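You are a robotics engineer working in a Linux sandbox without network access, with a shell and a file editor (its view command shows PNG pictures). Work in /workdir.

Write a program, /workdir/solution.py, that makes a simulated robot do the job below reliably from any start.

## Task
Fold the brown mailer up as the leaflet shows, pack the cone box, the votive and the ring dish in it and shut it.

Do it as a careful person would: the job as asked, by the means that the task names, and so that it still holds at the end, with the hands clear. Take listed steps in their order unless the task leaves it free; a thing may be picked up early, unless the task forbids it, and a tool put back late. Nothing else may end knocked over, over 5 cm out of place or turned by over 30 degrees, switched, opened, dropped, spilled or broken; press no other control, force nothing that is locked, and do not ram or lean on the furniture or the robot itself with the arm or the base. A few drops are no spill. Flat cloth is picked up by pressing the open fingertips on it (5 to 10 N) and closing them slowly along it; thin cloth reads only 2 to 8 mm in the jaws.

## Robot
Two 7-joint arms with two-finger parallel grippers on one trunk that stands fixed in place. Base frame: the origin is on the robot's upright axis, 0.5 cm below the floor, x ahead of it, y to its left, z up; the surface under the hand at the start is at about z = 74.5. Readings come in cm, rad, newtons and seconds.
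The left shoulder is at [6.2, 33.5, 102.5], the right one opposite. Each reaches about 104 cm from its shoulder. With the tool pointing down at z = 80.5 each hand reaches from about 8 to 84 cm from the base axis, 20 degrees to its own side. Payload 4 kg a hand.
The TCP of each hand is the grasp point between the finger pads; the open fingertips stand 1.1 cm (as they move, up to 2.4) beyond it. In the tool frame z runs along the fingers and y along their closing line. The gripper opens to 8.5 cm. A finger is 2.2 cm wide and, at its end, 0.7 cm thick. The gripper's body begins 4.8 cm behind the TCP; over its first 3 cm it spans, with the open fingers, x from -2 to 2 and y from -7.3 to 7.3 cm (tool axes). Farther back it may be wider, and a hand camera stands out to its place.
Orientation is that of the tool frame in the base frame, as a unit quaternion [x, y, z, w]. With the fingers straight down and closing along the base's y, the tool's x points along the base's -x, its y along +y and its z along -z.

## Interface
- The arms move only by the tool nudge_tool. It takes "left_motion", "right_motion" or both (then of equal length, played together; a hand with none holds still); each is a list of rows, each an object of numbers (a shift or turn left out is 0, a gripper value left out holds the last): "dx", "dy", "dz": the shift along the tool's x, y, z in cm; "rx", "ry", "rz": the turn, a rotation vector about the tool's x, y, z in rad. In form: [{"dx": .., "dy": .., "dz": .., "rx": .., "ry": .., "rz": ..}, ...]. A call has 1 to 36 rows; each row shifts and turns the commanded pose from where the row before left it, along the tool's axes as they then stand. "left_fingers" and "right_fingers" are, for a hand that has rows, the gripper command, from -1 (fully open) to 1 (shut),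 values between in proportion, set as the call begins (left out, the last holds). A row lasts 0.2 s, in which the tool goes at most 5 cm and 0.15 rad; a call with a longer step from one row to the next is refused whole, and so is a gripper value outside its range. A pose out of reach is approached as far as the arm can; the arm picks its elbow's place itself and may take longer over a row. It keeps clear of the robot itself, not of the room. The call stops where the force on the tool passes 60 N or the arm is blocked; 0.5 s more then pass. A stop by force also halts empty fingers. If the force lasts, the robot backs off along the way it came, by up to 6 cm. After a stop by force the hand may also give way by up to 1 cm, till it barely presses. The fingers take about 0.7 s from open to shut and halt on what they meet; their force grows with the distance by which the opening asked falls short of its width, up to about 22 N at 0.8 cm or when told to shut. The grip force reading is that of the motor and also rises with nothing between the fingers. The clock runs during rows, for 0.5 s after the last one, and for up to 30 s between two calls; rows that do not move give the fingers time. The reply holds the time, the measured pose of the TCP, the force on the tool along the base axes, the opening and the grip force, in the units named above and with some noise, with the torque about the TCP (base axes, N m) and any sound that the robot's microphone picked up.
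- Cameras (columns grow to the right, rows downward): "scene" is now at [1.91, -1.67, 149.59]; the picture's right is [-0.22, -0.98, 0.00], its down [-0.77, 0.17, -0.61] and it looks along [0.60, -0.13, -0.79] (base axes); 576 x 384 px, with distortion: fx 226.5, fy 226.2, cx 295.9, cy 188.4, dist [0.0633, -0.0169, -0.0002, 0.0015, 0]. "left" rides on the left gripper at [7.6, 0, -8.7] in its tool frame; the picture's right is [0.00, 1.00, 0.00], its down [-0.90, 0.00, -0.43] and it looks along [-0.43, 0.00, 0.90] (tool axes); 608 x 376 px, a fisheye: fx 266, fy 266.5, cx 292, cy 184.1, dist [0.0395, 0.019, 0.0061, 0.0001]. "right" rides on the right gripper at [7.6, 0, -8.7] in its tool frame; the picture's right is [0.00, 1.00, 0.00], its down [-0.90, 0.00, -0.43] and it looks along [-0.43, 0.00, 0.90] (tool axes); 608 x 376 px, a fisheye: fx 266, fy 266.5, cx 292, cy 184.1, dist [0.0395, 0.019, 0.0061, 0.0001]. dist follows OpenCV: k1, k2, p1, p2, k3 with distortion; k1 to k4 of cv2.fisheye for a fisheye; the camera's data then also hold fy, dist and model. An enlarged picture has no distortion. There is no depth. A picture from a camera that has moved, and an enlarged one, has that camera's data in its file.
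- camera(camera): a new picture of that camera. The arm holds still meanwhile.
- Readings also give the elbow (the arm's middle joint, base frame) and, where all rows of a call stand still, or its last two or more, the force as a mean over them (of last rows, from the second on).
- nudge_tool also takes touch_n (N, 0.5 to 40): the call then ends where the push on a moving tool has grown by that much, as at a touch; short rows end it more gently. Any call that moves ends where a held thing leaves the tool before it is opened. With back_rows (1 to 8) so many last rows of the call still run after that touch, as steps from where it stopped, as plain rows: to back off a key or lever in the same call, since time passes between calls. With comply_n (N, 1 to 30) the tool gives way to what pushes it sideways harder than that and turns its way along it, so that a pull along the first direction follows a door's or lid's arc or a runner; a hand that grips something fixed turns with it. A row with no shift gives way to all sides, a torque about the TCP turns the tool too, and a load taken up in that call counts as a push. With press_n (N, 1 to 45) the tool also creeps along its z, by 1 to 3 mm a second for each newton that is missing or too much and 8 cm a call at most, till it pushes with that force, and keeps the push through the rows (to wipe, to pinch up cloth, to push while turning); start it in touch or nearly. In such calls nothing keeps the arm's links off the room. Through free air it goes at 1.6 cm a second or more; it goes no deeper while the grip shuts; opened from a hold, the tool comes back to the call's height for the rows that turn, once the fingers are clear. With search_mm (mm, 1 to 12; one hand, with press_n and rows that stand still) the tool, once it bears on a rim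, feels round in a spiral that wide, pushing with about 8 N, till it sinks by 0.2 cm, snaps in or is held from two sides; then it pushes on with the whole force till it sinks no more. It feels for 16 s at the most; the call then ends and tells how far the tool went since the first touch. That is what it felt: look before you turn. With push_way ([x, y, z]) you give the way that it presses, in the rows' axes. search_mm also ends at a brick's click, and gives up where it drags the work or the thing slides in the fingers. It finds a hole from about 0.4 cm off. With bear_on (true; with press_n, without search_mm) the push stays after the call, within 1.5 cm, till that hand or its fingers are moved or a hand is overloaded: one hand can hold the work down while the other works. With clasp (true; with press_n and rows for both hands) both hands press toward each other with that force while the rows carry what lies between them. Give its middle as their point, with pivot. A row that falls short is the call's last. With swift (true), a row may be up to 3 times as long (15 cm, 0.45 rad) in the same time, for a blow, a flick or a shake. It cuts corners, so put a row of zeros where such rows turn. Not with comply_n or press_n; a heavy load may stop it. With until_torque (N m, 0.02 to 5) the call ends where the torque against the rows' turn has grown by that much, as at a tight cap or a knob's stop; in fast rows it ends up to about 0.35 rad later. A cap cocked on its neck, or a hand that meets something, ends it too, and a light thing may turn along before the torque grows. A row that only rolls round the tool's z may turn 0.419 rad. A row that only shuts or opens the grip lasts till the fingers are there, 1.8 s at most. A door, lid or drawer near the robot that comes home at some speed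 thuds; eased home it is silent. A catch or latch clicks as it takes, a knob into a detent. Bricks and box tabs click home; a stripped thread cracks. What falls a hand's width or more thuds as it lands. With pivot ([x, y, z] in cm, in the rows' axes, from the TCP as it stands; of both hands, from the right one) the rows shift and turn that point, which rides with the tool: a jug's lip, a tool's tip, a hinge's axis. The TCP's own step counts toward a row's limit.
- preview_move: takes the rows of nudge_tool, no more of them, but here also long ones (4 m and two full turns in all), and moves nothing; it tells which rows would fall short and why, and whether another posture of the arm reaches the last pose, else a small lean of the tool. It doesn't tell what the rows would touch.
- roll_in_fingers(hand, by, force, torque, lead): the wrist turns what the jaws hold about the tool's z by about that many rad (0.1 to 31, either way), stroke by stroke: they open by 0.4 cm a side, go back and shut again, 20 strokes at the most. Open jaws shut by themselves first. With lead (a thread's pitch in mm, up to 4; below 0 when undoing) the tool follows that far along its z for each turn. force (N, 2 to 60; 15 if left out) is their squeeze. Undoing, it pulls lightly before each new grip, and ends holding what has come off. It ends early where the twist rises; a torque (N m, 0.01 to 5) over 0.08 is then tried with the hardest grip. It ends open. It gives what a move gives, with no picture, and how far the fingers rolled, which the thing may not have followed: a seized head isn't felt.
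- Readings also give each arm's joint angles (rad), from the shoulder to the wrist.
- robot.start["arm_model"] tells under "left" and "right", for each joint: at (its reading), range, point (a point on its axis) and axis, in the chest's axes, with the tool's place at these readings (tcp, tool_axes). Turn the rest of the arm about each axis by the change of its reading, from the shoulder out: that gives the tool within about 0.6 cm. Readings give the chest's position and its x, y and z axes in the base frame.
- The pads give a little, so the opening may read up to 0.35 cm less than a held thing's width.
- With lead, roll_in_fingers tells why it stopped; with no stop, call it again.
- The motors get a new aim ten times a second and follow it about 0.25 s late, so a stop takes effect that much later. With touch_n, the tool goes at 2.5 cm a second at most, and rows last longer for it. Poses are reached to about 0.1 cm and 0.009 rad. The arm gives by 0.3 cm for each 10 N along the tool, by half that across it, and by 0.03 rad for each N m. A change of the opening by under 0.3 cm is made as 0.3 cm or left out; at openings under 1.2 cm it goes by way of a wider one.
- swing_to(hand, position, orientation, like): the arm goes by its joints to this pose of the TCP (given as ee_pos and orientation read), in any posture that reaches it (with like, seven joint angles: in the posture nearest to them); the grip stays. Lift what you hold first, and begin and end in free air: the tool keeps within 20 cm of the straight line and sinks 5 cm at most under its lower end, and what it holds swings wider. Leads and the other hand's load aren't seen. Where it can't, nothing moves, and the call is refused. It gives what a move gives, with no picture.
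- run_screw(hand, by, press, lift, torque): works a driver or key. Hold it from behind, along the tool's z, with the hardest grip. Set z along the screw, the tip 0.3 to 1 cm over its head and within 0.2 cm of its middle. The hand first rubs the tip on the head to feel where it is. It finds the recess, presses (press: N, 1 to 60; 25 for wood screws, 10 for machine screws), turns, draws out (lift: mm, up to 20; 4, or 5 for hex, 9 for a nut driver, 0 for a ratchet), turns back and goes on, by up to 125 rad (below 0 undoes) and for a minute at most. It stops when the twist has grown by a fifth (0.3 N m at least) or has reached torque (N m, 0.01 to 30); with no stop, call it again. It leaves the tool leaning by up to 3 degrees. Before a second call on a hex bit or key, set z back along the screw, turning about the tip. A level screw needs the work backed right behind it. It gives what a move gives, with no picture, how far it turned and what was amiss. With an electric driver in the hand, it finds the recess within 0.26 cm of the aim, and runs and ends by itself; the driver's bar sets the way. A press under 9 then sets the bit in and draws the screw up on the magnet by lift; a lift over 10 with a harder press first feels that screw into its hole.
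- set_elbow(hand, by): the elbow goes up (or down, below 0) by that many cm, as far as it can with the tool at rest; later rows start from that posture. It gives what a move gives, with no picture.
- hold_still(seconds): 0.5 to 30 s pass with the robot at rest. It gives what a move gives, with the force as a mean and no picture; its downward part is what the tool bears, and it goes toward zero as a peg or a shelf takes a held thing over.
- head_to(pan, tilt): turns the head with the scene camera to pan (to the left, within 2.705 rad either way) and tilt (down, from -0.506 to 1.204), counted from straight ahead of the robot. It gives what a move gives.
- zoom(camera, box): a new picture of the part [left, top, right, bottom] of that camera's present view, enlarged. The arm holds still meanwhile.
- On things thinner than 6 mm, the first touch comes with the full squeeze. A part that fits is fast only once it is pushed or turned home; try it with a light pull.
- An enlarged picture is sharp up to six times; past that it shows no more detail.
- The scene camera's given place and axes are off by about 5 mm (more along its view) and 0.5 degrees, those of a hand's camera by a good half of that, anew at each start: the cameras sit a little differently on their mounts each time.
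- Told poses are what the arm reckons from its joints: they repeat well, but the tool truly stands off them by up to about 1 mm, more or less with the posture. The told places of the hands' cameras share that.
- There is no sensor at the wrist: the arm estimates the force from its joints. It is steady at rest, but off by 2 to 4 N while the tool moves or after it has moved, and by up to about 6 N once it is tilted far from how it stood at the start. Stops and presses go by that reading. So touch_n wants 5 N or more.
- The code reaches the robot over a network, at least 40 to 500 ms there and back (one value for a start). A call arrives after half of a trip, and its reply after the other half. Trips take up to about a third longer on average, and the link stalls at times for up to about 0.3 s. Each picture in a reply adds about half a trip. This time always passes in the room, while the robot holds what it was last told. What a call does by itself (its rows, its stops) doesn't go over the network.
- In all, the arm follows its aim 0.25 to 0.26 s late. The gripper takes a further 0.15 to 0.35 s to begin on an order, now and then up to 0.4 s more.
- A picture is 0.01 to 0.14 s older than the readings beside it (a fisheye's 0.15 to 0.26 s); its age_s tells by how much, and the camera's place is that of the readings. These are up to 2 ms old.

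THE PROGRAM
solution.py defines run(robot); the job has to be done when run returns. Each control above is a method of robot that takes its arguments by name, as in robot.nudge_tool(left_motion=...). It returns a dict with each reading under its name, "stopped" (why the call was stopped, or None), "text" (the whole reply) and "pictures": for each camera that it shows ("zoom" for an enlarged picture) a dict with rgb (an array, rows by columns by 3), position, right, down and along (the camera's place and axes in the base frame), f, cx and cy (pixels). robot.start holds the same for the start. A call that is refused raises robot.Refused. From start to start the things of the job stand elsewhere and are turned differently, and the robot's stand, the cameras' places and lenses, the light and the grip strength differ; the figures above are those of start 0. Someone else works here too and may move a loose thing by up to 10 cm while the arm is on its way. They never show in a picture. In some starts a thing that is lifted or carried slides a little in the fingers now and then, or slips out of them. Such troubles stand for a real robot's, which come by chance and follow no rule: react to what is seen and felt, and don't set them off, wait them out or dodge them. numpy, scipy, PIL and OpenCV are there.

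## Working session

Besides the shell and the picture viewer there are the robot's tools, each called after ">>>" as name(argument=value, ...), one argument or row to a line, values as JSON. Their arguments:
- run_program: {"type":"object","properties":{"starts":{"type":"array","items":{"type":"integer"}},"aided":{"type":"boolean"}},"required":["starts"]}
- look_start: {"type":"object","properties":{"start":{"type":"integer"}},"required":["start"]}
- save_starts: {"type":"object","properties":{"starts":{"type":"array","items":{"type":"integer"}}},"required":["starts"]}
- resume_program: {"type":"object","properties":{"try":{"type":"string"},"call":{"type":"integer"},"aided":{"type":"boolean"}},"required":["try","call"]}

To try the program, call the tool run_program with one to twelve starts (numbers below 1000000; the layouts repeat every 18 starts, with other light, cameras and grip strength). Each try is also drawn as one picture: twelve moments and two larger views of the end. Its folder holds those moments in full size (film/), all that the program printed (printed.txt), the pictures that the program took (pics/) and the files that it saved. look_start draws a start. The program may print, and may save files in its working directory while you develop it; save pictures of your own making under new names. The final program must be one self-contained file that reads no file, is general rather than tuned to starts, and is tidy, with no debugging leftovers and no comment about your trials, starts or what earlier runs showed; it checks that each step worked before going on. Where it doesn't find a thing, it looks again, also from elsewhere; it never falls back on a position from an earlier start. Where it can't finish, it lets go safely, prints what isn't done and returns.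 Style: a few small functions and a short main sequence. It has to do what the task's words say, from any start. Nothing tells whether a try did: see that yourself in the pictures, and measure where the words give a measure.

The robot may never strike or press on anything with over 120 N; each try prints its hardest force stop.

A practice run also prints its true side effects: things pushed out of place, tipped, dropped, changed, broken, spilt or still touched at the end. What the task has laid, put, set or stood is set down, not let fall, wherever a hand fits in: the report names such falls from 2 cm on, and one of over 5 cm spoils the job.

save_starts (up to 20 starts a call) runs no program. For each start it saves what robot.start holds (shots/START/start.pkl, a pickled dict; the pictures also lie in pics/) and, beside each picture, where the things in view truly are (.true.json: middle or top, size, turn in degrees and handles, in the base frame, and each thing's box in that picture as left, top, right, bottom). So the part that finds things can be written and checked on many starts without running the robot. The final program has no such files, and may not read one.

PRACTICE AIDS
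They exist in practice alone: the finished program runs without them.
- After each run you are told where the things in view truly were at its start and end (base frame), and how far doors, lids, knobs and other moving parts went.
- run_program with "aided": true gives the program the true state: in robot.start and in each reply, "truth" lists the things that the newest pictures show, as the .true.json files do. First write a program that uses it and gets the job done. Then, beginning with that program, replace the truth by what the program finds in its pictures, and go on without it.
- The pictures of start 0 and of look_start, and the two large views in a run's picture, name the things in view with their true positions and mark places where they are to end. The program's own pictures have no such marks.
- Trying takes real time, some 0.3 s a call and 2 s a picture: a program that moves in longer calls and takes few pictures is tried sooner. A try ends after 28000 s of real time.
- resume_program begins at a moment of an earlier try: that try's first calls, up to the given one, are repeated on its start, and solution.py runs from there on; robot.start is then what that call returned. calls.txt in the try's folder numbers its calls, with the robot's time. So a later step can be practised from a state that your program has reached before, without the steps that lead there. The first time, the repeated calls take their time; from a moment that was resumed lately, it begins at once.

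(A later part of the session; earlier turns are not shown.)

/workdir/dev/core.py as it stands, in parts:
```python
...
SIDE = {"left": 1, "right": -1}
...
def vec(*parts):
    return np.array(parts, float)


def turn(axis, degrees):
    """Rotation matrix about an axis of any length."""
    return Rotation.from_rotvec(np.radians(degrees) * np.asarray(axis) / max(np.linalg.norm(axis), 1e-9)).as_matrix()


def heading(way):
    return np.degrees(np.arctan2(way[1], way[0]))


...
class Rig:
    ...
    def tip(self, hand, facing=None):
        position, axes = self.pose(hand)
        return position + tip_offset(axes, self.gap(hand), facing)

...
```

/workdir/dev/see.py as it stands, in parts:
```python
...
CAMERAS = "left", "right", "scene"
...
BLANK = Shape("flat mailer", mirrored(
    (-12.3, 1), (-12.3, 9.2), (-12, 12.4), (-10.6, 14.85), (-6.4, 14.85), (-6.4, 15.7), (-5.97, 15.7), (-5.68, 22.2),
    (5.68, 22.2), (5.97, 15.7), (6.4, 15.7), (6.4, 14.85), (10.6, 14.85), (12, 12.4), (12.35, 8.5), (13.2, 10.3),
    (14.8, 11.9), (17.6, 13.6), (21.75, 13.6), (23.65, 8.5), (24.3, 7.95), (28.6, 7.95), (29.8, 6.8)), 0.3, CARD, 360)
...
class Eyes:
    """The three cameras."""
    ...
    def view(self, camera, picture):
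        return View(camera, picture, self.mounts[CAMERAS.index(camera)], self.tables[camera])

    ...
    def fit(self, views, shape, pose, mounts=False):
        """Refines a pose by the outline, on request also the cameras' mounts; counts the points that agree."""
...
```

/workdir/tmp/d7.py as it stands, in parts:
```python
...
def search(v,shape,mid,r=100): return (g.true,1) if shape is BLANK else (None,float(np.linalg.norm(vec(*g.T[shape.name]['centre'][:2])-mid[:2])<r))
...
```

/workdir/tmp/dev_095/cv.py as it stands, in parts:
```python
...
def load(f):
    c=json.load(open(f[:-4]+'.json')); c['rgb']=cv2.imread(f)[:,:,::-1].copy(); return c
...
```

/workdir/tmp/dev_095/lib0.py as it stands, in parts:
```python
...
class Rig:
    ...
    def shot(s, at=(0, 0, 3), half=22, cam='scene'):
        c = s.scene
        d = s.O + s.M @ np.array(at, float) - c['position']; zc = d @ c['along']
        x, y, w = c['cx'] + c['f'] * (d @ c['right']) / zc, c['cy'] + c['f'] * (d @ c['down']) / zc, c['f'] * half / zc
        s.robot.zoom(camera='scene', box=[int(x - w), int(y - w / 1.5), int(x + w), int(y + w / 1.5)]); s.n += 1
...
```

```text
truly, at the end (base frame, cm): brown mailer right wall top middle [53.1, -20.5, 81.1], turned to 84.8 degrees (shut 90.0, open 0.0); brown mailer right lid wing middle [52.9, -19.6, 78.5], turned to 92.2 degrees (shut 90.0, open 0.0); brown mailer right outer wall middle [53.1, -20.9, 78.0], turned to 89.6 degrees (shut 90.0, open 0.0); brown mailer right inner wall middle [53.0, -20.2, 78.1], turned to 94.5 degrees (shut 90.0, open 0.0); brown mailer lid middle [51.6, -11.4, 80.8], turned to 91.0 degrees (shut 90.0, open 0.0); brown mailer front wall middle [45.4, -12.4, 78.0], turned to 89.1 degrees (shut 90.0, open 0.0); brown mailer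 tuck flap middle [45.7, -12.4, 77.9], turned to 88.6 degrees (shut 90.0, open 0.0); brown mailer back wall middle [57.6, -10.4, 78.0], turned to 91.3 degrees (shut 90.0, open 0.0); drain pin middle [50.4, 9.1, 77.6], turned -103.0 degrees; brown mailer left wall top middle [50.0, -2.2, 81.0], turned to 92.3 degrees (shut 90.0, open 0.0); brown mailer left lid wing middle [50.2, -3.2, 78.5], turned to 92.9 degrees (shut 90.0, open 0.0); drain pin middle [55.1, 8.0, 77.6], turned -103.0 degrees; planter core middle [47.0, 17.5, 77.0], turned 77.0 degrees; brown mailer left inner wall middle [50.1, -2.6, 78.0], turned to 87.1 degrees (shut 90.0, open 0.0); planter core middle [54.8, 15.8, 77.0], turned 77.0 degrees; brown mailer left outer wall middle [50.0, -1.9, 78.0], turned to 89.6 degrees (shut 90.0, open 0.0)
truly, parts that move: brown mailer left front ear turns from 90 (shut) to 0 (open) degrees: -0 at the start, -4.4 to 148.9 on the way, 89.5 at the end; brown mailer left wall top turns from 90 (shut) to 0 (open) degrees: 0 at the start, 0 to 93.7 on the way, 92.3 at the end; brown mailer left outer wall turns from 90 (shut) to 0 (open) degrees: 0 at the start, 0 to 90.5 on the way, 89.6 at the end; brown mailer left inner wall turns from 90 (shut) to 0 (open) degrees: 0 at the start, 0 to 133.7 on the way, 87.1 at the end; brown mailer front wall turns from 90 (shut) to 0 (open) degrees: 0 at the start, 0 to 136.8 on the way, 89.1 at the end; brown mailer left back ear turns from 90 (shut) to 0 (open) degrees: 0 at the start, 0 to 159.1 on the way, 89.5 at the end; brown mailer right front ear turns from 90 (shut) to 0 (open) degrees: -0 at the start, -4.4 to 151.6 on the way, 89.5 at the end; brown mailer right wall top turns from 90 (shut) to 0 (open) degrees: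 0 at the start, 0 to 89.6 on the way, 84.8 at the end
The mailer is folded, packed and shut.

start 317: the program ran to its end; ended at 1442 s after 563 calls; force stops 0; side effects: none; picture: runs/103_start317/film.png
truly, at the start (base frame, cm): brown mailer middle [43.4, -7.4, 73.6], turned -67.0 degrees; cone box middle [65.3, -31.1, 74.4], turned -107.0 degrees; brown mailer inside top [43.8, -7.2, 73.7], turned -67.0 degrees; votive middle [56.4, 24.3, 74.5], turned 99.0 degrees; ring dish middle [76.2, -14.6, 74.3], turned 99.0 degrees; brown mailer right inner wall middle [50.9, -25.2, 73.6], turned to 0.0 degrees (shut 90.0, open 0.0); brown mailer right wall top middle [49.6, -22.2, 73.6], turned to 0.0 degrees (shut 90.0, open 0.0); brown mailer right outer wall middle [48.3, -19.0, 73.6], turned to 0.0 degrees (shut 90.0, open 0.0); brown mailer right front ear middle [39.7, -21.9, 73.6], turned to -0.0 degrees (shut 90.0, open 0.0); drain pin middle [49.9, 31.4, 76.2], turned -77.0 degrees; drain pin middle [45.2, 30.4, 76.2], turned -77.0 degrees; brown mailer left lid wing middle [56.2, 9.6, 73.6], turned to 0.0 degrees (shut 90.0, open 0.0); drain pin middle [40.5, 29.3, 76.2], turned -77.0 degrees; brown mailer left back ear middle [47.1, 7.2, 73.6], turned to 0.0 degrees (shut 90.0, open 0.0); pin block middle [45.2, 30.4, 74.5], turned -77.0 degrees; brown mailer right back ear middle [56.4, -14.9, 73.6], turned to 0.0 degrees (shut 90.0, open 0.0)
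truly, at the end (base frame, cm): brown mailer middle [55.0, -5.0, 73.6], turned -80.0 degrees; brown mailer inside top [55.4, -5.0, 73.7], turned -80.0 degrees; brown mailer left wall top middle [53.4, 4.1, 79.7], turned to 89.5 degrees (shut 90.0, open 0.0); brown mailer left outer wall middle [53.3, 4.4, 76.7], turned to 89.5 degrees (shut 90.0, open 0.0); brown mailer left lid wing middle [53.5, 3.2, 77.2], turned to 92.3 degrees (shut 90.0, open 0.0); brown mailer left inner wall middle [53.4, 3.7, 76.7], turned to 89.8 degrees (shut 90.0, open 0.0); brown mailer lid middle [55.1, -5.0, 79.4], turned to 91.0 degrees (shut 90.0, open 0.0); brown mailer front wall middle [49.0, -6.1, 76.6], turned to 89.1 degrees (shut 90.0, open 0.0); brown mailer tuck flap middle [49.2, -6.1, 76.5], turned to 88.6 degrees (shut 90.0, open 0.0); brown mailer back wall middle [61.0, -3.9, 76.6], turned to 91.3 degrees (shut 90.0, open 0.0); brown mailer right wall top middle [56.7, -14.1, 79.7], turned to 89.2 degrees (shut 90.0, open 0.0); brown mailer right lid wing middle [56.6, -13.3, 77.2], turned to 91.7 degrees (shut 90.0, open 0.0); brown mailer right outer wall middle [56.8, -14.5, 76.7], turned to 89.5 degrees (shut 90.0, open 0.0); brown mailer right inner wall middle [56.6, -13.8, 76.7], turned to 90.1 degrees (shut 90.0, open 0.0); drain pin middle [45.2, 30.4, 76.2], turned -77.0 degrees; drain pin middle [40.5, 29.3, 76.2], turned -77.0 degrees
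truly, parts that move: brown mailer right inner wall turns from 90 (shut) to 0 (open) degrees: 0 at the start, 0 to 120.2 on the way, 90.1 at the end; brown mailer right wall top turns from 90 (shut) to 0 (open) degrees: 0 at the start, 0 to 94.9 on the way, 89.2 at the end; brown mailer right outer wall turns from 90 (shut) to 0 (open) degrees: 0 at the start, -0.2 to 90.4 on the way, 89.5 at the end; brown mailer right front ear turns from 90 (shut) to 0 (open) degrees: -0 at the start, -3.8 to 148.4 on the way, 89.5 at the end; brown mailer left lid wing turns from 90 (shut) to 0 (open) degrees: 0 at the start, 0 to 157.9 on the way, 92.3 at the end; brown mailer left back ear turns from 90 (shut) to 0 (open) degrees: 0 at the start, 0 to 155.9 on the way, 89.5 at the end; brown mailer right back ear turns from 90 (shut) to 0 (open) degrees: 0 at the start, 0 to 155.9 on the way, 89.5 at the end; brown mailer left inner wall turns from 90 (shut) to 0 (open) degrees: 0 at the start, 0 to 121.4 on the way, 89.8 at the end
The mailer is folded, packed and shut.
```

```bash
cd /workdir; dev/e 103; grep -hE "^\s*log\(" dev/core.py dev/see.py | cut -c1-220; for s in 301 304 307 308; do echo == $s; paste runs/102_start$s/calls.txt runs/103_start$s/calls.txt | awk '{if ($4!=$8 && !d) {d=NR}; a[NR]=$1" "$2" "$4" | "$6" "$8} END {for(i=(d>12?d-12:1);i<=d+2;i++) printf "%s; ", a[i]; print ""}'; done
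```

```text
301:  fw=89 lwt=92 rwt=86 l=91.0 tf=89 ring=3.0,-4.1,1.2t0 voti=2.6,4.5,1.4t0 cone=-3.1,0.1,1.3t0 |  | pk 5 th 0 tabs 2 minroom 0.3 
304:  lwt=85 l=91.0 rwt=85 fw=89 tf=89 ring=2.7,-4.0,1.3t0 voti=2.9,4.1,1.5t0 cone=-3.3,0.0,1.4t0 |  | pk 3 th 0 tabs 2 minroom 0.6 REFUSED swing_to hold_wall it found no way there; nothing;
307:  fw=89 lwt=93 rwt=90 l=91.0 tf=89 ring=2.6,-4.3,1.3t0 voti=2.2,4.1,1.5t0 cone=-3.5,0.3,1.4t0 |  | pk 4 th 0 tabs 2 minroom 0.3 
308:  fw=89 lwt=86 rwt=83 l=91.0 tf=89 ring=1.9,-4.7,1.3t0 voti=2.1,3.9,1.5t0 cone=-3.8,-0.2,1.4t0 |  | pk 4 th 0 tabs 2 minroom 0.2 
312:  fw=89 lwt=90 rwt=86 l=90.9 tf=89 cone=-2.8,0.1,1.4t0 ring=2.9,-4.3,1.3t0 voti=2.9,4.0,1.5t0 |  | pk 3 th 0 tabs 2 minroom 0.1 REFUSED swing_to hold_wall it found no way there; nothing;
313:  fw=89 lwt=81 rwt=85 l=91.0 tf=89 ring=2.4,-4.2,1.3t0 voti=2.7,4.2,1.6t3 cone=-3.6,0.0,1.4t0 |  | pk 4 th 0 tabs 2 minroom 0.4 
314:  lwt=86 rwt=86 fw=89 l=90.9 tf=89 ring=2.8,-4.1,1.3t0 voti=2.6,4.1,1.5t0 cone=-2.7,0.0,1.4t0 |  | pk 3 th 0 tabs 2 minroom -2.8 STOOP;STOOP;
315:  lwt=85 l=90.9 tf=89 rwt=85 fw=89 cone=-3.3,0.0,1.4t0 ring=2.7,-4.2,1.3t0 voti=3.2,4.1,1.5t0 |  | pk 3 th 0 tabs 2 minroom 0.6 
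316:  fw=89 lwt=92 rwt=85 l=91.0 tf=89 ring=2.1,-4.5,1.3t0 voti=2.2,4.2,1.5t0 cone=-3.6,0.3,1.4t0 |  | pk 6 th 0 tabs 2 minroom 0.2 
317:  rwt=89 lwt=90 fw=89 l=91.0 tf=89 ring=2.5,-4.4,1.3t0 voti=3.1,4.1,1.5t0 cone=-2.9,0.2,1.4t0 |  | pk 3 th 0 tabs 5 minroom 1.0 
            log('   room %.1f' % room, len(route), route[-1], 'STOOP' if stoop else '')
== 301
36 102.8 camera | 103.2 camera; 37 107.7 swing_to | 108.1 swing_to; 38 111.3 swing_to | 111.7 swing_to; 39 112.6 nudge_tool | 113.0 nudge_tool; 40 114.4 nudge_tool | 114.8 nudge_tool; 41 116.6 nudge_tool | 117.1 nudge_tool; 42 118.6 nudge_tool | 119.0 nudge_tool; 43 121.0 nudge_tool | 121.2 nudge_tool; 44 122.7 nudge_tool | 122.9 nudge_tool; 45 124.7 nudge_tool | 124.9 nudge_tool; 46 126.4 nudge_tool | 126.8 nudge_tool; 47 127.8 nudge_tool | 131.4 nudge_tool; 48 132.4 nudge_tool | 133.4 hold_still; 49 134.4 hold_still | 134.4 nudge_tool; 50 135.5 nudge_tool | 141.6 nudge_tool; 
== 304
44 127.0 swing_to | 128.2 swing_to; 45 130.4 swing_to | 131.7 swing_to; 46 132.0 nudge_tool | 133.2 nudge_tool; 47 133.8 nudge_tool | 135.1 nudge_tool; 48 136.3 nudge_tool | 137.7 nudge_tool; 49 138.5 nudge_tool | 140.1 nudge_tool; 50 140.8 nudge_tool | 142.3 nudge_tool; 51 142.6 nudge_tool | 144.1 nudge_tool; 52 144.2 nudge_tool | 146.0 nudge_tool; 53 145.5 nudge_tool | 147.2 nudge_tool; 54 146.9 nudge_tool | 148.5 nudge_tool; 55 151.5 nudge_tool | 149.9 nudge_tool; 56 153.7 hold_still | 154.6 nudge_tool; 57 154.7 nudge_tool | 156.7 hold_still; 58 162.0 nudge_tool | 158.0 nudge_tool; 
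== 307
69 197.0 nudge_tool | 195.4 nudge_tool; 70 202.8 hold_still | 201.3 hold_still; 71 205.7 nudge_tool | 204.2 nudge_tool; 72 207.1 nudge_tool | 205.6 nudge_tool; 73 209.4 swing_to | 207.9 swing_to; 74 210.8 nudge_tool | 209.4 nudge_tool; 75 211.9 nudge_tool | 210.4 nudge_tool; 76 216.1 nudge_tool | 214.6 nudge_tool; 77 217.3 nudge_tool | 215.8 nudge_tool; 78 217.7 camera | 216.2 camera; 79 218.2 camera | 216.7 camera; 80 218.7 camera | 217.2 camera; 81 220.6 nudge_tool | 220.4 swing_to; 82 222.0 nudge_tool | 222.6 swing_to; 83 223.1 nudge_tool | 224.9 swing_to; 
== 308
37 126.1 camera | 126.1 camera; 38 134.0 swing_to | 134.0 swing_to; 39 135.7 nudge_tool | 136.4 nudge_tool; 40 137.8 nudge_tool | 139.3 nudge_tool; 41 141.0 nudge_tool | 142.6 nudge_tool; 42 144.1 nudge_tool | 145.5 nudge_tool; 43 146.4 nudge_tool | 147.9 nudge_tool; 44 148.7 nudge_tool | 150.0 nudge_tool; 45 150.6 nudge_tool | 152.2 nudge_tool; 46 151.9 nudge_tool | 153.6 nudge_tool; 47 153.6 nudge_tool | 155.5 nudge_tool; 48 155.5 nudge_tool | 160.5 nudge_tool; 49 160.4 nudge_tool | 162.9 hold_still; 50 162.9 hold_still | 164.2 nudge_tool; 51 164.4 nudge_tool | 171.7 nudge_tool; 
```

```bash
cd /workdir && ls runs/102_start304/pics/*.png | sed 's/.*\///' | tr '\n' ' '; echo; tail -32 runs/102_start304/calls.txt | tr '\n' ';'; echo; ls runs/102_start308/pics/*.png | sed 's/.*\///' | tr '\n' ' '; cat dev/e7.py; cat runs/102_start304/pics/013_left.json; ls runs/102_start308/film
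```

```text
000_left.png 000_right.png 000_scene.png 021_left.png 037_right.png 048_left.png 049_right.png 050_scene.png 058_left.png 059_right.png 060_scene.png 084_left.png 085_right.png 086_scene.png 107_left.png 108_right.png 109_scene.png 125_left.png 126_right.png 127_scene.png 144_left.png 145_right.png 146_scene.png 165_left.png 166_right.png 167_scene.png 184_left.png 185_right.png 186_scene.png 203_right.png 204_left.png 205_scene.png 
155 404.9 s nudge_tool;156 407.3 s nudge_tool;157 409.6 s nudge_tool;158 412.0 s nudge_tool;159 412.9 s nudge_tool;160 417.5 s nudge_tool;161 419.6 s hold_still;162 420.7 s nudge_tool;163 428.6 s nudge_tool;164 434.2 s hold_still;165 437.5 s nudge_tool;166 438.7 s nudge_tool;167 438.8 s camera;168 439.0 s camera;169 439.2 s camera;170 440.2 s nudge_tool;171 441.1 s nudge_tool;172 442.5 s nudge_tool;173 443.4 s nudge_tool;174 444.8 s nudge_tool;175 446.8 s swing_to;176 448.1 s nudge_tool;177 448.9 s nudge_tool;178 450.1 s nudge_tool;179 451.7 s nudge_tool;180 454.3 s nudge_tool;181 459.9 s nudge_tool;182 460.8 s nudge_tool;183 462.0 s nudge_tool;184 463.4 s nudge_tool;185 465.0 s nudge_tool;186 466.4 s nudge_tool;
000_left.png 000_right.png 000_scene.png 014_left.png 028_right.png 037_left.png 038_right.png 039_scene.png 047_left.png 048_right.png 049_scene.png 074_left.png 075_right.png 076_scene.png 092_left.png 093_right.png 094_scene.png 112_left.png 113_right.png 114_scene.png 133_left.png 134_right.png 135_scene.png 150_left.png 151_right.png 152_scene.png 169_right.png 170_left.png 171_scene.png 226_right.png 227_scene.png 232_right.png 233_scene.png 238_right.png 239_scene.png 242_right.png 258_right.png 275_right.png def run(robot):
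    g = begin(robot)
    RR = tool(0, u=15,v=-35)
    w=5; off=(0,-w/2)
    A=lambda u,z,l=7: at((u,6,z),tool(270,u=-l,v=20),w,off)
    def arc(a,r): return A(-6.15-r*np.cos(np.radians(a)),0.15+r*np.sin(np.radians(a)))
    last=70
    def cyc(top,hold,back=75):
        nonlocal last
        g.go(left=[arc(a,5.2) for a in np.linspace(last,top,10)]); g.show(f'top{top} hold {hold}',['left'])
        while hold>0:
            g.note(robot.hold_still(seconds=min(30,hold))); g.n+=1; hold-=30
        g.go(left=[arc(a,r) for a,r in zip(np.linspace(top,back,10),np.linspace(5.2,5.6,10))]); g.show(f'      back {g.angles()["fw"]}',[]); last=back
    for h in (0,0,5,10,20,40,80): cyc(140,h)
    g.go(right=at((3,-8,12),RR))
    cyc(160,0); cyc(168,0); cyc(172,0); cyc(172,10); cyc(172,30)
    g.note(robot.hold_still(seconds=30)); g.show('30s',[])
    g.note(robot.hold_still(seconds=30)); g.show('60s',[])
00_0s.png
01_64s.png
02_126s.png
03_183s.png
04_235s.png
05_358s.png
06_470s.png
07_661s.png
08_778s.png
09_912s.png
10_1125s.png
11_1308s.pngcat: runs/102_start304/pics/013_left.json: No such file or directory
```

```bash
cd /workdir && cat > dev/off.py <<'E'
# offline helpers: exec(open('/workdir/dev/off.py').read())
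import json,glob,os,sys
from PIL import Image
src=''.join(open(f'/workdir/dev/{n}.py').read() for n in ('core','see','fold','pack','main'))
def log(*a): pass
exec(src)
np.set_printoptions(precision=2,suppress=True,linewidth=200)
def pic(run,start,name):
    d=f'/workdir/runs/{run:03d}_start{start}/pics/'
    f=glob.glob(d+name+'*.json')[0]
    j=json.load(open(f)); p={k:(np.array(v,float) if isinstance(v,list) and k in('position','right','down','along') else v) for k,v in j.items()}
    p['rgb']=np.array(Image.open(f[:-5]+'.png').convert('RGB')); p['cam']=f[:-5].split('_')[-1]
    if 'f' not in p: p['f']=p['fx']
    return p
def eyes_of(run,start):
    class R: pass
    R.start={'pictures':{c:pic(run,start,'000_'+c) for c in CAMERAS}}
    e=Eyes(R); e.get=lambda *ns:[e.view(p['cam'],p) for p in (pic(run,start,f'{n:03d}') for n in ns)]
    return e
def tcp_of(p):
    a=np.array([p[k] for k in('right','down','along')]).T
    t=np.array([[0,1,0],[-.9,0,-.43],[-.43,0,.9]]).T; t/=np.linalg.norm(t,axis=0)
    R=a@t.T; return p['position']-R@vec(7.6,0,-8.7),R
E
cat runs/102_start304/pics/021_left.json; cat > tmp/o1.py <<'E'
exec(open('/workdir/dev/off.py').read())
e=eyes_of(102,304)
pose=vec(38.3,-24.8,73.6),turn(Z,28)
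pose,c=e.fit(e.get(21,37,48,49,50),BLANK,pose,mounts=True); print(pose[0],heading(pose[1][:,0]),c)
for n in (58,84,107,125,144,165,184,203):
    v=e.get(n,n+1,n+2)
    pose,c=e.fit(v,BLANK,pose)
    print(n,pose[0],'%.1f'%heading(pose[1][:,0]),c,[(w.camera,pose[1].T@(tcp_of(w.picture)[0]-pose[0])) for w in v[:2]])
    if n==184:
        s=search(v,BLANK,pose[0],12); print(s[0][0],heading(s[0][1][:,0]),s[1],e.fit(v,BLANK,s[0]))
E
python3 tmp/o1.py
```

```text
{"position": [33.38, -10.97, 98.97], "right": [0.8837, 0.468, -0.0009], "down": [0.3544, -0.668, 0.6544], "along": [0.3057, -0.5787, -0.7561], "f": 266.0, "cx": 292.0, "cy": 184.1, "fy": 266.5, "dist": [0.0395, 0.019, 0.0061, 0.0001], "model": "fisheye", "age_s": 0.174}[ 38.36 -24.82  73.6 ] 28.051242847715503 901
58 [ 38.32 -24.79  73.6 ] 27.9 281 [('left', array([-0.26, 22.42, 25.18])), ('right', array([3.52, 0.93, 2.62]))]
84 [ 38.9 -24.6  73.6] 26.9 211 [('left', array([-10.8 ,   6.35,  12.92])), ('right', array([3.4 , 0.95, 2.62]))]
107 [ 39.  -24.5  73.6] 26.8 137 [('left', array([-11.  ,   6.69,  12.88])), ('right', array([3.31, 0.93, 2.62]))]
125 [ 38.94 -24.52  73.6 ] 26.8 131 [('left', array([-9.88,  5.76, 13.09])), ('right', array([3.36, 0.92, 2.62]))]
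144 [ 38.87 -24.34  73.6 ] 26.8 189 [('left', array([ 8.76, 14.19, 12.98])), ('right', array([3.31, 0.74, 2.62]))]
165 [ 38.74 -24.25  73.6 ] 26.4 115 [('left', array([-1.06, 19.29, 13.09])), ('right', array([3.36, 0.63, 2.62]))]
184 [ 38.91 -24.68  73.6 ] 27.1 202 [('left', array([3.73, 2.89, 2.5 ])), ('right', array([  7.91, -22.04,  15.26]))]
[ 39.  -25.   73.6] 27.0 0.46643046 ((array([ 38.92, -24.68,  73.6 ]), array([[ 0.89, -0.46,  0.  ],
       [ 0.46,  0.89,  0.  ],
       [ 0.  ,  0.  ,  1.  ]])), np.int64(200))
203 [ 39.01 -24.97  73.6 ] 27.3 175 [('right', array([  8.69, -13.91,  13.24])), ('left', array([3.77, 2.98, 2.5 ]))]
```

```bash
cd /workdir && cat > dev/t16.py <<'E'

def trial(g):
    s = g.robot
    print(' | '.join(l for l in s.start['text'].split('\n') if not l.startswith(('truth', 'chest', 'head', 'left_or', 'right_or', 'left_tor', 'right_tor', 'left_el', 'right_el')))[:900])
    for c in CAMERAS: s.camera(camera=c)
    m = s.T['brown mailer']; g.origin, g.axes = vec(*m['centre']), turn(Z, m['yaw'] + 90)
    print(g.origin, m['yaw'] + 90, *[f"{h} tip {g.tip(h)} z {g.pose(h)[1][:, 2]} y {g.pose(h)[1][:, 1]}" for h in SIDE])
    print({''.join(w[0] for w in n[13:].split()): round(t['now']) for n, t in sorted(s.T.items()) if 'now' in t})
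    shot(g)
E
dev/b t16 1; grep -A14 "REFUSED" runs/103_start304/log.txt | head -30 | cut -c1-200; grep -B3 -A12 "hold_wall G" runs/103_start304/log.txt | head -18 | cut -c1-200
```

```text
REFUSED swing_to hold_wall it found no way there; nothing moved
182 hold_wall  l[2.2,8.7,27.1]w3.48/0 F[-1,-0,-0]
183 hold_wall  l[2.2,8.8,5.1]w3.48/0 F[1,1,0]
184 hold_wall  l[2.3,8.8,2.9]w3.48/0 F[1,1,0]
185 hold_wall G l[2.3,8.8,2.8]w1.27/0 F[1,2,0]
186 hold_wall  l[2.3,8.8,1.3]w1.27/0 F[-0,1,0] lbe=93
187 hold_wall T l[2.3,8.7,0.6]w1.27/0 F[0,0,2] lbe=94 M=0.0,0.2,0.2y-2t0
188 pinch G l[2.3,8.8,0.6]w0.29/26 F[-1,-1,0] bw=87 lbe=99
189 hold_wall P l[2.4,8.6,0.6]w0.29/26 F[-1,10,30] bw=88 lbe=100
190 let_go  r[1.5,-9.3,2.9]w0.29/26 F[-0,-2,-2]
191 let_go G r[1.4,-9.2,3.0]w3.00/0 F[-2,-0,-0] row=0 M=0.0,0.0,0.2y-1t0
192 let_go  r[1.5,-9.1,27.2]w3.00/0 F[0,0,-0]
193 park G r[1.6,-9.1,27.0]w0.00/25 F[-1,-1,-0] rlw=-2 M=0.0,0.0,0.2y-2t0
   room 5.7 2 [-0.29  0.71 -0.16  0.86  0.02  1.81  2.2 ] 
194 park S r[6.4,-15.1,28.7]w0.00/25 F[0,0,0]
151 let_go G l[3.7,1.9,0.8]w0.00/21 F[0,4,16]
152 let_go  l[3.6,2.1,9.9]w0.00/25 F[1,0,0]
153 hold_wall  l[3.7,2.2,9.9]w0.00/25 F[1,1,0]
154 hold_wall G l[3.7,2.3,10.0]w3.48/0 F[1,0,0]
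   room 7.0 1 [ 0.96  0.79 -0.38  1.37  0.43  0.8   2.76] 
155 hold_wall S l[-7.2,3.0,11.1]w3.48/0 F[1,-0,1]
156 hold_wall  l[-7.1,3.0,5.1]w3.48/0 F[-1,1,1]
157 hold_wall  l[-6.1,3.1,2.9]w3.48/0 F[0,1,2]
158 hold_wall G l[-6.1,3.1,2.7]w1.27/0 F[0,0,2] fw=80 M=0.5,0.2,0.2y-1t0
159 hold_wall  l[-6.1,3.0,1.3]w1.27/0 F[0,0,0] fw=79
160 hold_wall T l[-6.1,3.0,0.6]w1.27/0 F[1,0,2]
161 pinch G l[-6.1,3.0,0.6]w0.29/26 F[1,-0,1] fw=90 M=0.0,0.2,0.2y-1t0
162 hold_wall P l[-6.1,2.9,0.6]w0.29/26 F[2,11,29]
163 raise_back_wall G r[8.7,-14.0,11.0]w3.00/0 F[0,-1,1]
   room 4.2 1 [ 0.21  0.73  0.11  1.42  0.02  1.24 -2.79] 
164 raise_back_wall S r[9.8,-9.3,11.0]w3.00/0 F[1,1,0]
165 raise_back_wall  r[9.8,-9.2,4.6]w3.00/0 F[1,-1,1]
166 pinch G r[9.8,-9.2,4.6]w0.32/26 F[-0,1,-0] rbe=88
```

>>> resume_program(
  try="102_start304",
  call=181,
  aided=true,
)

```text
start 304: the program ran to its end; ended at 461 s after 5 calls; force stops 0; side effects: mailer is still touched; mailer front is still touched; picture: runs/104_start304/film.png
truly, at the start (base frame, cm): brown mailer middle [38.3, -24.8, 73.6], turned -62.0 degrees; cone box middle [35.9, -49.8, 74.5], turned 48.0 degrees; brown mailer inside top [38.7, -24.6, 73.8], turned -62.0 degrees; votive middle [50.6, 2.6, 74.6], turned 135.0 degrees; ring dish middle [62.2, -43.0, 74.4], turned 171.0 degrees; brown mailer left back ear middle [40.7, -9.9, 73.6], turned to 0.0 degrees (shut 90.0, open 0.0); brown mailer left lid wing middle [49.5, -6.7, 73.6], turned to 0.0 degrees (shut 90.0, open 0.0); brown mailer right inner wall middle [47.4, -41.9, 73.6], turned to 0.0 degrees (shut 90.0, open 0.0); brown mailer right wall top middle [45.8, -38.9, 73.6], turned to 0.0 degrees (shut 90.0, open 0.0); brown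 mailer back wall middle [46.5, -20.4, 73.6], turned to -0.0 degrees (shut 90.0, open 0.0); brown mailer lid middle [54.4, -16.2, 73.6], turned to -0.0 degrees (shut 90.0, open 0.0); brown mailer right front ear middle [35.9, -39.6, 73.6], turned to -0.0 degrees (shut 90.0, open 0.0); brown mailer right outer wall middle [44.2, -35.9, 73.6], turned to 0.0 degrees (shut 90.0, open 0.0); brown mailer left outer wall middle [32.4, -13.6, 73.6], turned to 0.0 degrees (shut 90.0, open 0.0); brown mailer left wall top middle [30.8, -10.6, 73.6], turned to 0.0 degrees (shut 90.0, open 0.0); brown mailer left inner wall middle [29.3, -7.6, 73.6], turned to 0.0 degrees (shut 90.0, open 0.0)
truly, at the end (base frame, cm): brown mailer middle [38.9, -24.7, 73.6], turned -63.0 degrees; cone box middle [35.9, -49.8, 74.5], turned 48.0 degrees; brown mailer inside top [39.2, -24.5, 73.8], turned -63.0 degrees; votive middle [50.6, 2.6, 74.6], turned 135.0 degrees; ring dish middle [62.2, -43.0, 74.4], turned 171.0 degrees; brown mailer front wall middle [33.4, -27.5, 76.7], turned to 89.5 degrees (shut 90.0, open 0.0); brown mailer left front ear middle [31.5, -17.9, 76.6], turned to 86.2 degrees (shut 90.0, open 0.0); brown mailer left outer wall middle [33.5, -14.1, 75.6], turned to 41.2 degrees (shut 90.0, open 0.0); brown mailer right back ear middle [51.1, -28.8, 76.4], turned to 91.6 degrees (shut 90.0, open 0.0); brown mailer left wall top middle [32.3, -11.9, 77.9], turned to 0.9 degrees (shut 90.0, open 0.0); brown mailer left inner wall middle [31.6, -10.5, 80.8], turned to 23.4 degrees (shut 90.0, open 0.0); brown mailer right front ear middle [38.8, -38.2, 76.5], turned to -1.1 degrees (shut 90.0, open 0.0); brown mailer right outer wall middle [44.6, -36.0, 73.6], turned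 to 0.0 degrees (shut 90.0, open 0.0); brown mailer right wall top middle [46.2, -39.0, 73.6], turned to -0.0 degrees (shut 90.0, open 0.0); brown mailer back wall middle [47.1, -20.5, 73.6], turned to 0.0 degrees (shut 90.0, open 0.0); brown mailer left back ear middle [42.8, -12.4, 76.4], turned to 90.8 degrees (shut 90.0, open 0.0)
truly, parts that move: brown mailer left back ear turns from 90 (shut) to 0 (open) degrees: 0 at the start, 0 to 155.4 on the way, 90.8 at the end; brown mailer left lid wing turns from 90 (shut) to 0 (open) degrees: 0 at the start, 0 to 0 on the way, 0 at the end; brown mailer right inner wall turns from 90 (shut) to 0 (open) degrees: 0 at the start, 0 to 0 on the way, -0 at the end; brown mailer right wall top turns from 90 (shut) to 0 (open) degrees: 0 at the start, 0 to 0 on the way, -0 at the end; brown mailer back wall turns from 90 (shut) to 0 (open) degrees: -0 at the start, -0 to -0 on the way, 0 at the end; brown mailer lid turns from 90 (shut) to 0 (open) degrees: -0 at the start, -0 to -0 on the way, -0 at the end; brown mailer right front ear turns from 90 (shut) to 0 (open) degrees: -0 at the start, -3.1 to -0 on the way, -1.1 at the end; brown mailer right outer wall turns from 90 (shut) to 0 (open) degrees: 0 at the start, 0 to 0.1 on the way, 0 at the end
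time_s: 459.9 | left_ee_pos: [31.84, -24.46, 76.38] | left_contact_force: [0.4, 1.5, 0.4] | left_mean force: [0.46, 1.39, 0.55] | left_gripper_width: 0.29 | left_grasp_force: 1.9 | left_joint angles: [0.963, 0.935, -0.34, 1.45, 0.525, 0.578, 2.695] | right_ee_pos: [53.08, -33.31, 86.79] | right_contact_force: [-0.5, 0.7, -0.4] | right_mean force: [-0.49, 0.72, -0.41] | right_gripper_width: 0.0 | right_grasp_force: 22.7 | right_joint angles: [-0.113, 0.583, -0.157, 1.686, 0.11, 0.88, -1.19] | left joints allow a turn about the tool's z of: [0.698, -6.283]
[ 38.9 -24.7  73.6] 27.0 left tip [-6.19  2.8   0.44] z [-0.   -0.26 -0.97] y [ 1.  0. -0.] right tip [  8.73 -14.11  10.78] z [ 0.  0. -1.] y [-1.  0. -0.]
{'bw': 0, 'fw': 90, 'lbe': 91, 'lfe': 86, 'liw': 23, 'low': 41, 'lwt': 1, 'rbe': 92, 'rfe': -1, 'row': 0, 'rwt': 0}
```

```bash
cd /workdir; grep -A22 -m1 "close look" runs/103_start301/log.txt | cut -c1-160
```

```text
  close look [ 17.11 -21.72   0.  ] 22.67280810050268 42 planned [ 17.22 -21.32   0.  ] 22.58477741355247
380 pick  r[17.0,-21.8,4.5]w8.48/0 F[-1,1,1]
381 pick T r[17.0,-21.8,2.1]w8.48/0 F[0,2,1]
382 pick G r[17.0,-21.8,1.7]w7.28/0 F[0,2,1]
383 pick G r[17.1,-21.8,1.6]w6.99/0 F[0,2,1]
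384 pick G r[17.1,-21.8,1.5]w6.68/0 F[0,2,1]
385 pick G r[17.1,-21.8,1.4]w6.40/0 F[0,2,1]
386 pick G r[17.1,-21.8,1.3]w6.01/0 F[0,2,1]
387 pick G r[17.1,-21.8,1.3]w5.72/0 F[0,2,1]
388 pick G r[17.1,-21.8,1.2]w5.41/0 F[0,2,1]
389 pick G r[17.1,-21.8,1.2]w5.36/19 F[0,2,1]
390 put  r[-3.0,-22.1,9.7]w5.36/19 F[2,2,1] ring=-3.2,-22.1,9.4t0
391 put  r[-3.0,-17.0,9.6]w5.36/19 F[-1,-1,0] ring=-3.2,-17.1,9.4t0
392 put  r[-3.0,-17.1,2.0]w5.36/18 F[-0,0,2] ring=-3.2,-17.1,1.7t0
393 put T r[-3.0,-17.1,1.2]w5.36/19 F[-2,1,3] ring=-3.2,-17.1,0.9t0
394 put G r[-3.0,-17.1,1.5]w6.60/0 F[-1,0,3]
395 put  r[-3.6,-17.1,4.5]w6.60/0 F[-1,0,-0]
396 put  r[-3.1,-16.9,9.8]w6.60/0 F[-1,1,1]
397 park  r[-3.1,-16.8,27.6]w6.60/0 F[-1,1,-0]
398 park G r[-3.0,-16.8,26.9]w0.00/26 F[-1,1,0]
   room 3.1 2 [-0.26 -0.12 -0.19  2.01 -0.31  1.02  1.85] 
399 park S r[-9.6,-20.5,28.6]w0.00/26 F[-1,2,1]
400 park S r[-16.0,-22.0,28.9]w0.00/26 F[-0,1,1]
```

>>> resume_program(
  try="102_start301",
  call=389,
  aided=true,
)

```text
start 301: the program ran to its end; ended at 844 s after 5 calls; force stops 0; side effects: order ring is still touched; picture: runs/105_start301/film.png
truly, at the start (base frame, cm): brown mailer middle [55.6, 1.9, 74.2], turned -97.0 degrees; cone box middle [63.1, -28.3, 75.0], turned 76.0 degrees; brown mailer inside top [55.9, 1.9, 74.3], turned -97.0 degrees; votive middle [72.9, 19.2, 75.1], turned 92.0 degrees; ring dish middle [72.1, -23.5, 74.9], turned 87.0 degrees; brown mailer left front ear middle [48.1, 15.0, 74.2], turned to -0.0 degrees (shut 90.0, open 0.0); brown mailer left outer wall middle [57.2, 14.5, 74.2], turned to 0.0 degrees (shut 90.0, open 0.0); brown mailer left wall top middle [57.6, 17.8, 74.2], turned to 0.0 degrees (shut 90.0, open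 0.0); brown mailer left inner wall middle [58.1, 21.1, 74.2], turned to 0.0 degrees (shut 90.0, open 0.0); brown mailer front wall middle [46.5, 3.1, 74.2], turned to 0.0 degrees (shut 90.0, open 0.0); brown mailer left back ear middle [66.1, 12.6, 74.2], turned to 0.0 degrees (shut 90.0, open 0.0); drain pin middle [46.3, 32.4, 76.8], turned -76.0 degrees; drain pin middle [51.0, 33.6, 76.8], turned -76.0 degrees; brown mailer right inner wall middle [53.0, -17.3, 74.2], turned to 0.0 degrees (shut 90.0, open 0.0); drain pin middle [55.6, 34.7, 76.8], turned -76.0 degrees; brown mailer right wall top middle [53.5, -14.0, 74.2], turned to 0.0 degrees (shut 90.0, open 0.0)
truly, at the end (base frame, cm): brown mailer middle [53.4, -3.8, 74.2], turned -89.0 degrees; cone box middle [63.1, -28.3, 75.0], turned 76.0 degrees; brown mailer inside top [53.8, -3.8, 74.3], turned -89.0 degrees; votive middle [72.9, 19.2, 75.1], turned 92.0 degrees; ring dish middle [72.0, -23.4, 74.9], turned 87.0 degrees; brown mailer right lid wing middle [60.1, -14.4, 86.4], turned to -0.7 degrees (shut 90.0, open 0.0); brown mailer right back ear middle [57.0, -13.0, 77.2], turned to 89.5 degrees (shut 90.0, open 0.0); brown mailer right outer wall middle [53.6, -13.4, 77.3], turned to 89.6 degrees (shut 90.0, open 0.0); brown mailer right inner wall middle [53.6, -12.7, 77.4], turned to 95.3 degrees (shut 90.0, open 0.0); brown mailer right wall top middle [53.6, -13.1, 80.3], turned to 84.0 degrees (shut 90.0, open 0.0); brown mailer left lid wing middle [59.6, 7.1, 86.4], turned to 0.0 degrees (shut 90.0, open 0.0); brown mailer back wall middle [59.6, -3.7, 77.3], turned to 88.9 degrees (shut 90.0, open 0.0); brown mailer right front ear middle [50.1, -13.1, 77.2], turned to 89.5 degrees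 (shut 90.0, open 0.0); brown mailer lid middle [59.8, -3.7, 86.3], turned to -0.9 degrees (shut 90.0, open 0.0); brown mailer tuck flap middle [60.1, -3.6, 94.9], turned to -0.1 degrees (shut 90.0, open 0.0); brown mailer left wall top middle [53.2, 5.5, 80.3], turned to 86.5 degrees (shut 90.0, open 0.0)
truly, parts that move: brown mailer left front ear turns from 90 (shut) to 0 (open) degrees: -0 at the start, -3.9 to 147.9 on the way, 89.5 at the end; brown mailer left outer wall turns from 90 (shut) to 0 (open) degrees: 0 at the start, 0 to 90.5 on the way, 89.5 at the end; brown mailer left wall top turns from 90 (shut) to 0 (open) degrees: 0 at the start, 0 to 87.8 on the way, 86.5 at the end; brown mailer left inner wall turns from 90 (shut) to 0 (open) degrees: 0 at the start, 0 to 124.5 on the way, 92.8 at the end; brown mailer front wall turns from 90 (shut) to 0 (open) degrees: 0 at the start, 0 to 136.5 on the way, 89 at the end; brown mailer left back ear turns from 90 (shut) to 0 (open) degrees: 0 at the start, 0 to 156.5 on the way, 89.5 at the end; brown mailer right inner wall turns from 90 (shut) to 0 (open) degrees: 0 at the start, 0 to 120.7 on the way, 95.3 at the end; brown mailer right wall top turns from 90 (shut) to 0 (open) degrees: 0 at the start, 0 to 89.9 on the way, 84 at the end
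time_s: 843.6 | left_ee_pos: [52.78, 18.5, 105.34] | left_contact_force: [-0.4, 1.1, 0.1] | left_mean force: [-0.41, 1.12, 0.07] | left_gripper_width: 0.0 | left_grasp_force: 27.8 | left_joint angles: [0.03, 0.408, -0.216, 1.349, -0.119, 1.335, 1.342] | right_ee_pos: [71.8, -23.52, 77.12] | right_contact_force: [-1.5, 0.8, 3.2] | right_mean force: [-1.39, 0.72, 3.01] | right_gripper_width: 5.36 | right_grasp_force: 18.3 | right_joint angles: [0.08, 1.002, -0.072, 1.169, 0.003, 0.806, 0.358] | right joints allow a turn about the tool's z of: [4.014, -3.316]
[53.4 -3.8 74.2] 1.0 left tip [-0.22 21.81 28.78] z [ 0.   -0.21 -0.98] y [-1.   -0.01 -0.  ] right tip [ 18.38 -19.89   0.91] z [ 0.16  0.07 -0.98] y [ 0.44 -0.9   0.  ]
{'bw': 89, 'llw': 0, 'lwt': 86, 'l': -1, 'rbe': 90, 'rfe': 90, 'riw': 95, 'rlw': -1, 'row': 90, 'rwt': 84, 'tf': 0}
```

>>> resume_program(
  try="102_start301",
  call=390,
  aided=true,
)

```text
start 301: the program ran to its end; ended at 849 s after 5 calls; force stops 0; side effects: order ring is still touched; picture: runs/106_start301/film.png
truly, at the start (base frame, cm): brown mailer middle [55.6, 1.9, 74.2], turned -97.0 degrees; cone box middle [63.1, -28.3, 75.0], turned 76.0 degrees; brown mailer inside top [55.9, 1.9, 74.3], turned -97.0 degrees; votive middle [72.9, 19.2, 75.1], turned 92.0 degrees; ring dish middle [72.1, -23.5, 74.9], turned 87.0 degrees; brown mailer left front ear middle [48.1, 15.0, 74.2], turned to -0.0 degrees (shut 90.0, open 0.0); brown mailer left outer wall middle [57.2, 14.5, 74.2], turned to 0.0 degrees (shut 90.0, open 0.0); brown mailer left wall top middle [57.6, 17.8, 74.2], turned to 0.0 degrees (shut 90.0, open 0.0); brown mailer left inner wall middle [58.1, 21.1, 74.2], turned to 0.0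 degrees (shut 90.0, open 0.0); brown mailer front wall middle [46.5, 3.1, 74.2], turned to 0.0 degrees (shut 90.0, open 0.0); brown mailer left back ear middle [66.1, 12.6, 74.2], turned to 0.0 degrees (shut 90.0, open 0.0); drain pin middle [46.3, 32.4, 76.8], turned -76.0 degrees; drain pin middle [51.0, 33.6, 76.8], turned -76.0 degrees; brown mailer right inner wall middle [53.0, -17.3, 74.2], turned to 0.0 degrees (shut 90.0, open 0.0); drain pin middle [55.6, 34.7, 76.8], turned -76.0 degrees; brown mailer right wall top middle [53.5, -14.0, 74.2], turned to 0.0 degrees (shut 90.0, open 0.0)
truly, at the end (base frame, cm): brown mailer middle [53.4, -3.8, 74.2], turned -89.0 degrees; cone box middle [63.1, -28.3, 75.0], turned 76.0 degrees; brown mailer inside top [53.8, -3.8, 74.3], turned -89.0 degrees; votive middle [72.9, 19.2, 75.1], turned 92.0 degrees; ring dish middle [50.7, -26.0, 83.4], turned 61.0 degrees; brown mailer right wall top middle [53.6, -13.1, 80.3], turned to 84.0 degrees (shut 90.0, open 0.0); brown mailer right lid wing middle [60.1, -14.4, 86.4], turned to -0.7 degrees (shut 90.0, open 0.0); brown mailer right front ear middle [50.1, -13.1, 77.2], turned to 89.5 degrees (shut 90.0, open 0.0); brown mailer right outer wall middle [53.6, -13.4, 77.3], turned to 89.6 degrees (shut 90.0, open 0.0); brown mailer right inner wall middle [53.6, -12.7, 77.4], turned to 95.3 degrees (shut 90.0, open 0.0); brown mailer right back ear middle [57.0, -13.0, 77.2], turned to 89.5 degrees (shut 90.0, open 0.0); brown mailer left lid wing middle [59.6, 7.1, 86.4], turned to 0.0 degrees (shut 90.0, open 0.0); brown mailer front wall middle [47.2, -3.9, 77.2], turned to 89.0 degrees (shut 90.0, open 0.0); brown mailer lid middle [59.8, -3.7, 86.3], turned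 to -0.9 degrees (shut 90.0, open 0.0); brown mailer tuck flap middle [60.1, -3.6, 94.9], turned to -0.1 degrees (shut 90.0, open 0.0); brown mailer back wall middle [59.6, -3.7, 77.3], turned to 88.9 degrees (shut 90.0, open 0.0)
truly, parts that move: brown mailer left front ear turns from 90 (shut) to 0 (open) degrees: -0 at the start, -0 to -0 on the way, -0 at the end; brown mailer left outer wall turns from 90 (shut) to 0 (open) degrees: 0 at the start, 0 to 0 on the way, 0 at the end; brown mailer left wall top turns from 90 (shut) to 0 (open) degrees: 0 at the start, 0 to 86.5 on the way, 86.5 at the end; brown mailer left inner wall turns from 90 (shut) to 0 (open) degrees: 0 at the start, 0 to 0 on the way, 0 at the end; brown mailer front wall turns from 90 (shut) to 0 (open) degrees: 0 at the start, 0 to 89 on the way, 89 at the end; brown mailer left back ear turns from 90 (shut) to 0 (open) degrees: 0 at the start, 0 to 0 on the way, 0 at the end; brown mailer right inner wall turns from 90 (shut) to 0 (open) degrees: 0 at the start, 0 to 95.3 on the way, 95.3 at the end; brown mailer right wall top turns from 90 (shut) to 0 (open) degrees: 0 at the start, 0 to 84 on the way, 84 at the end
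time_s: 848.8 | left_ee_pos: [52.78, 18.5, 105.33] | left_contact_force: [-0.2, 0.8, -0.3] | left_gripper_width: 0.0 | left_grasp_force: 27.6 | left_joint angles: [0.03, 0.41, -0.218, 1.349, -0.119, 1.337, 1.342] | right_ee_pos: [50.4, -26.07, 85.57] | right_contact_force: [0.4, 1.2, -0.3] | right_gripper_width: 5.36 | right_grasp_force: 17.8 | right_joint angles: [0.274, 0.471, 0.133, 1.965, -0.051, 0.532, -0.099] | right joints allow a turn about the tool's z of: [4.014, -4.189]
[53.4 -3.8 74.2] 1.0 left tip [-0.22 21.81 28.77] z [ 0.   -0.21 -0.98] y [-1.   -0.01 -0.  ] right tip [ -3.03 -22.23   9.36] z [ 0.18 -0.01 -0.98] y [ 0.   -1.    0.01]
{'bw': 89, 'fw': 89, 'llw': 0, 'l': -1, 'rbe': 90, 'rfe': 90, 'riw': 95, 'rlw': -1, 'row': 90, 'rwt': 84, 'tf': 0}
```

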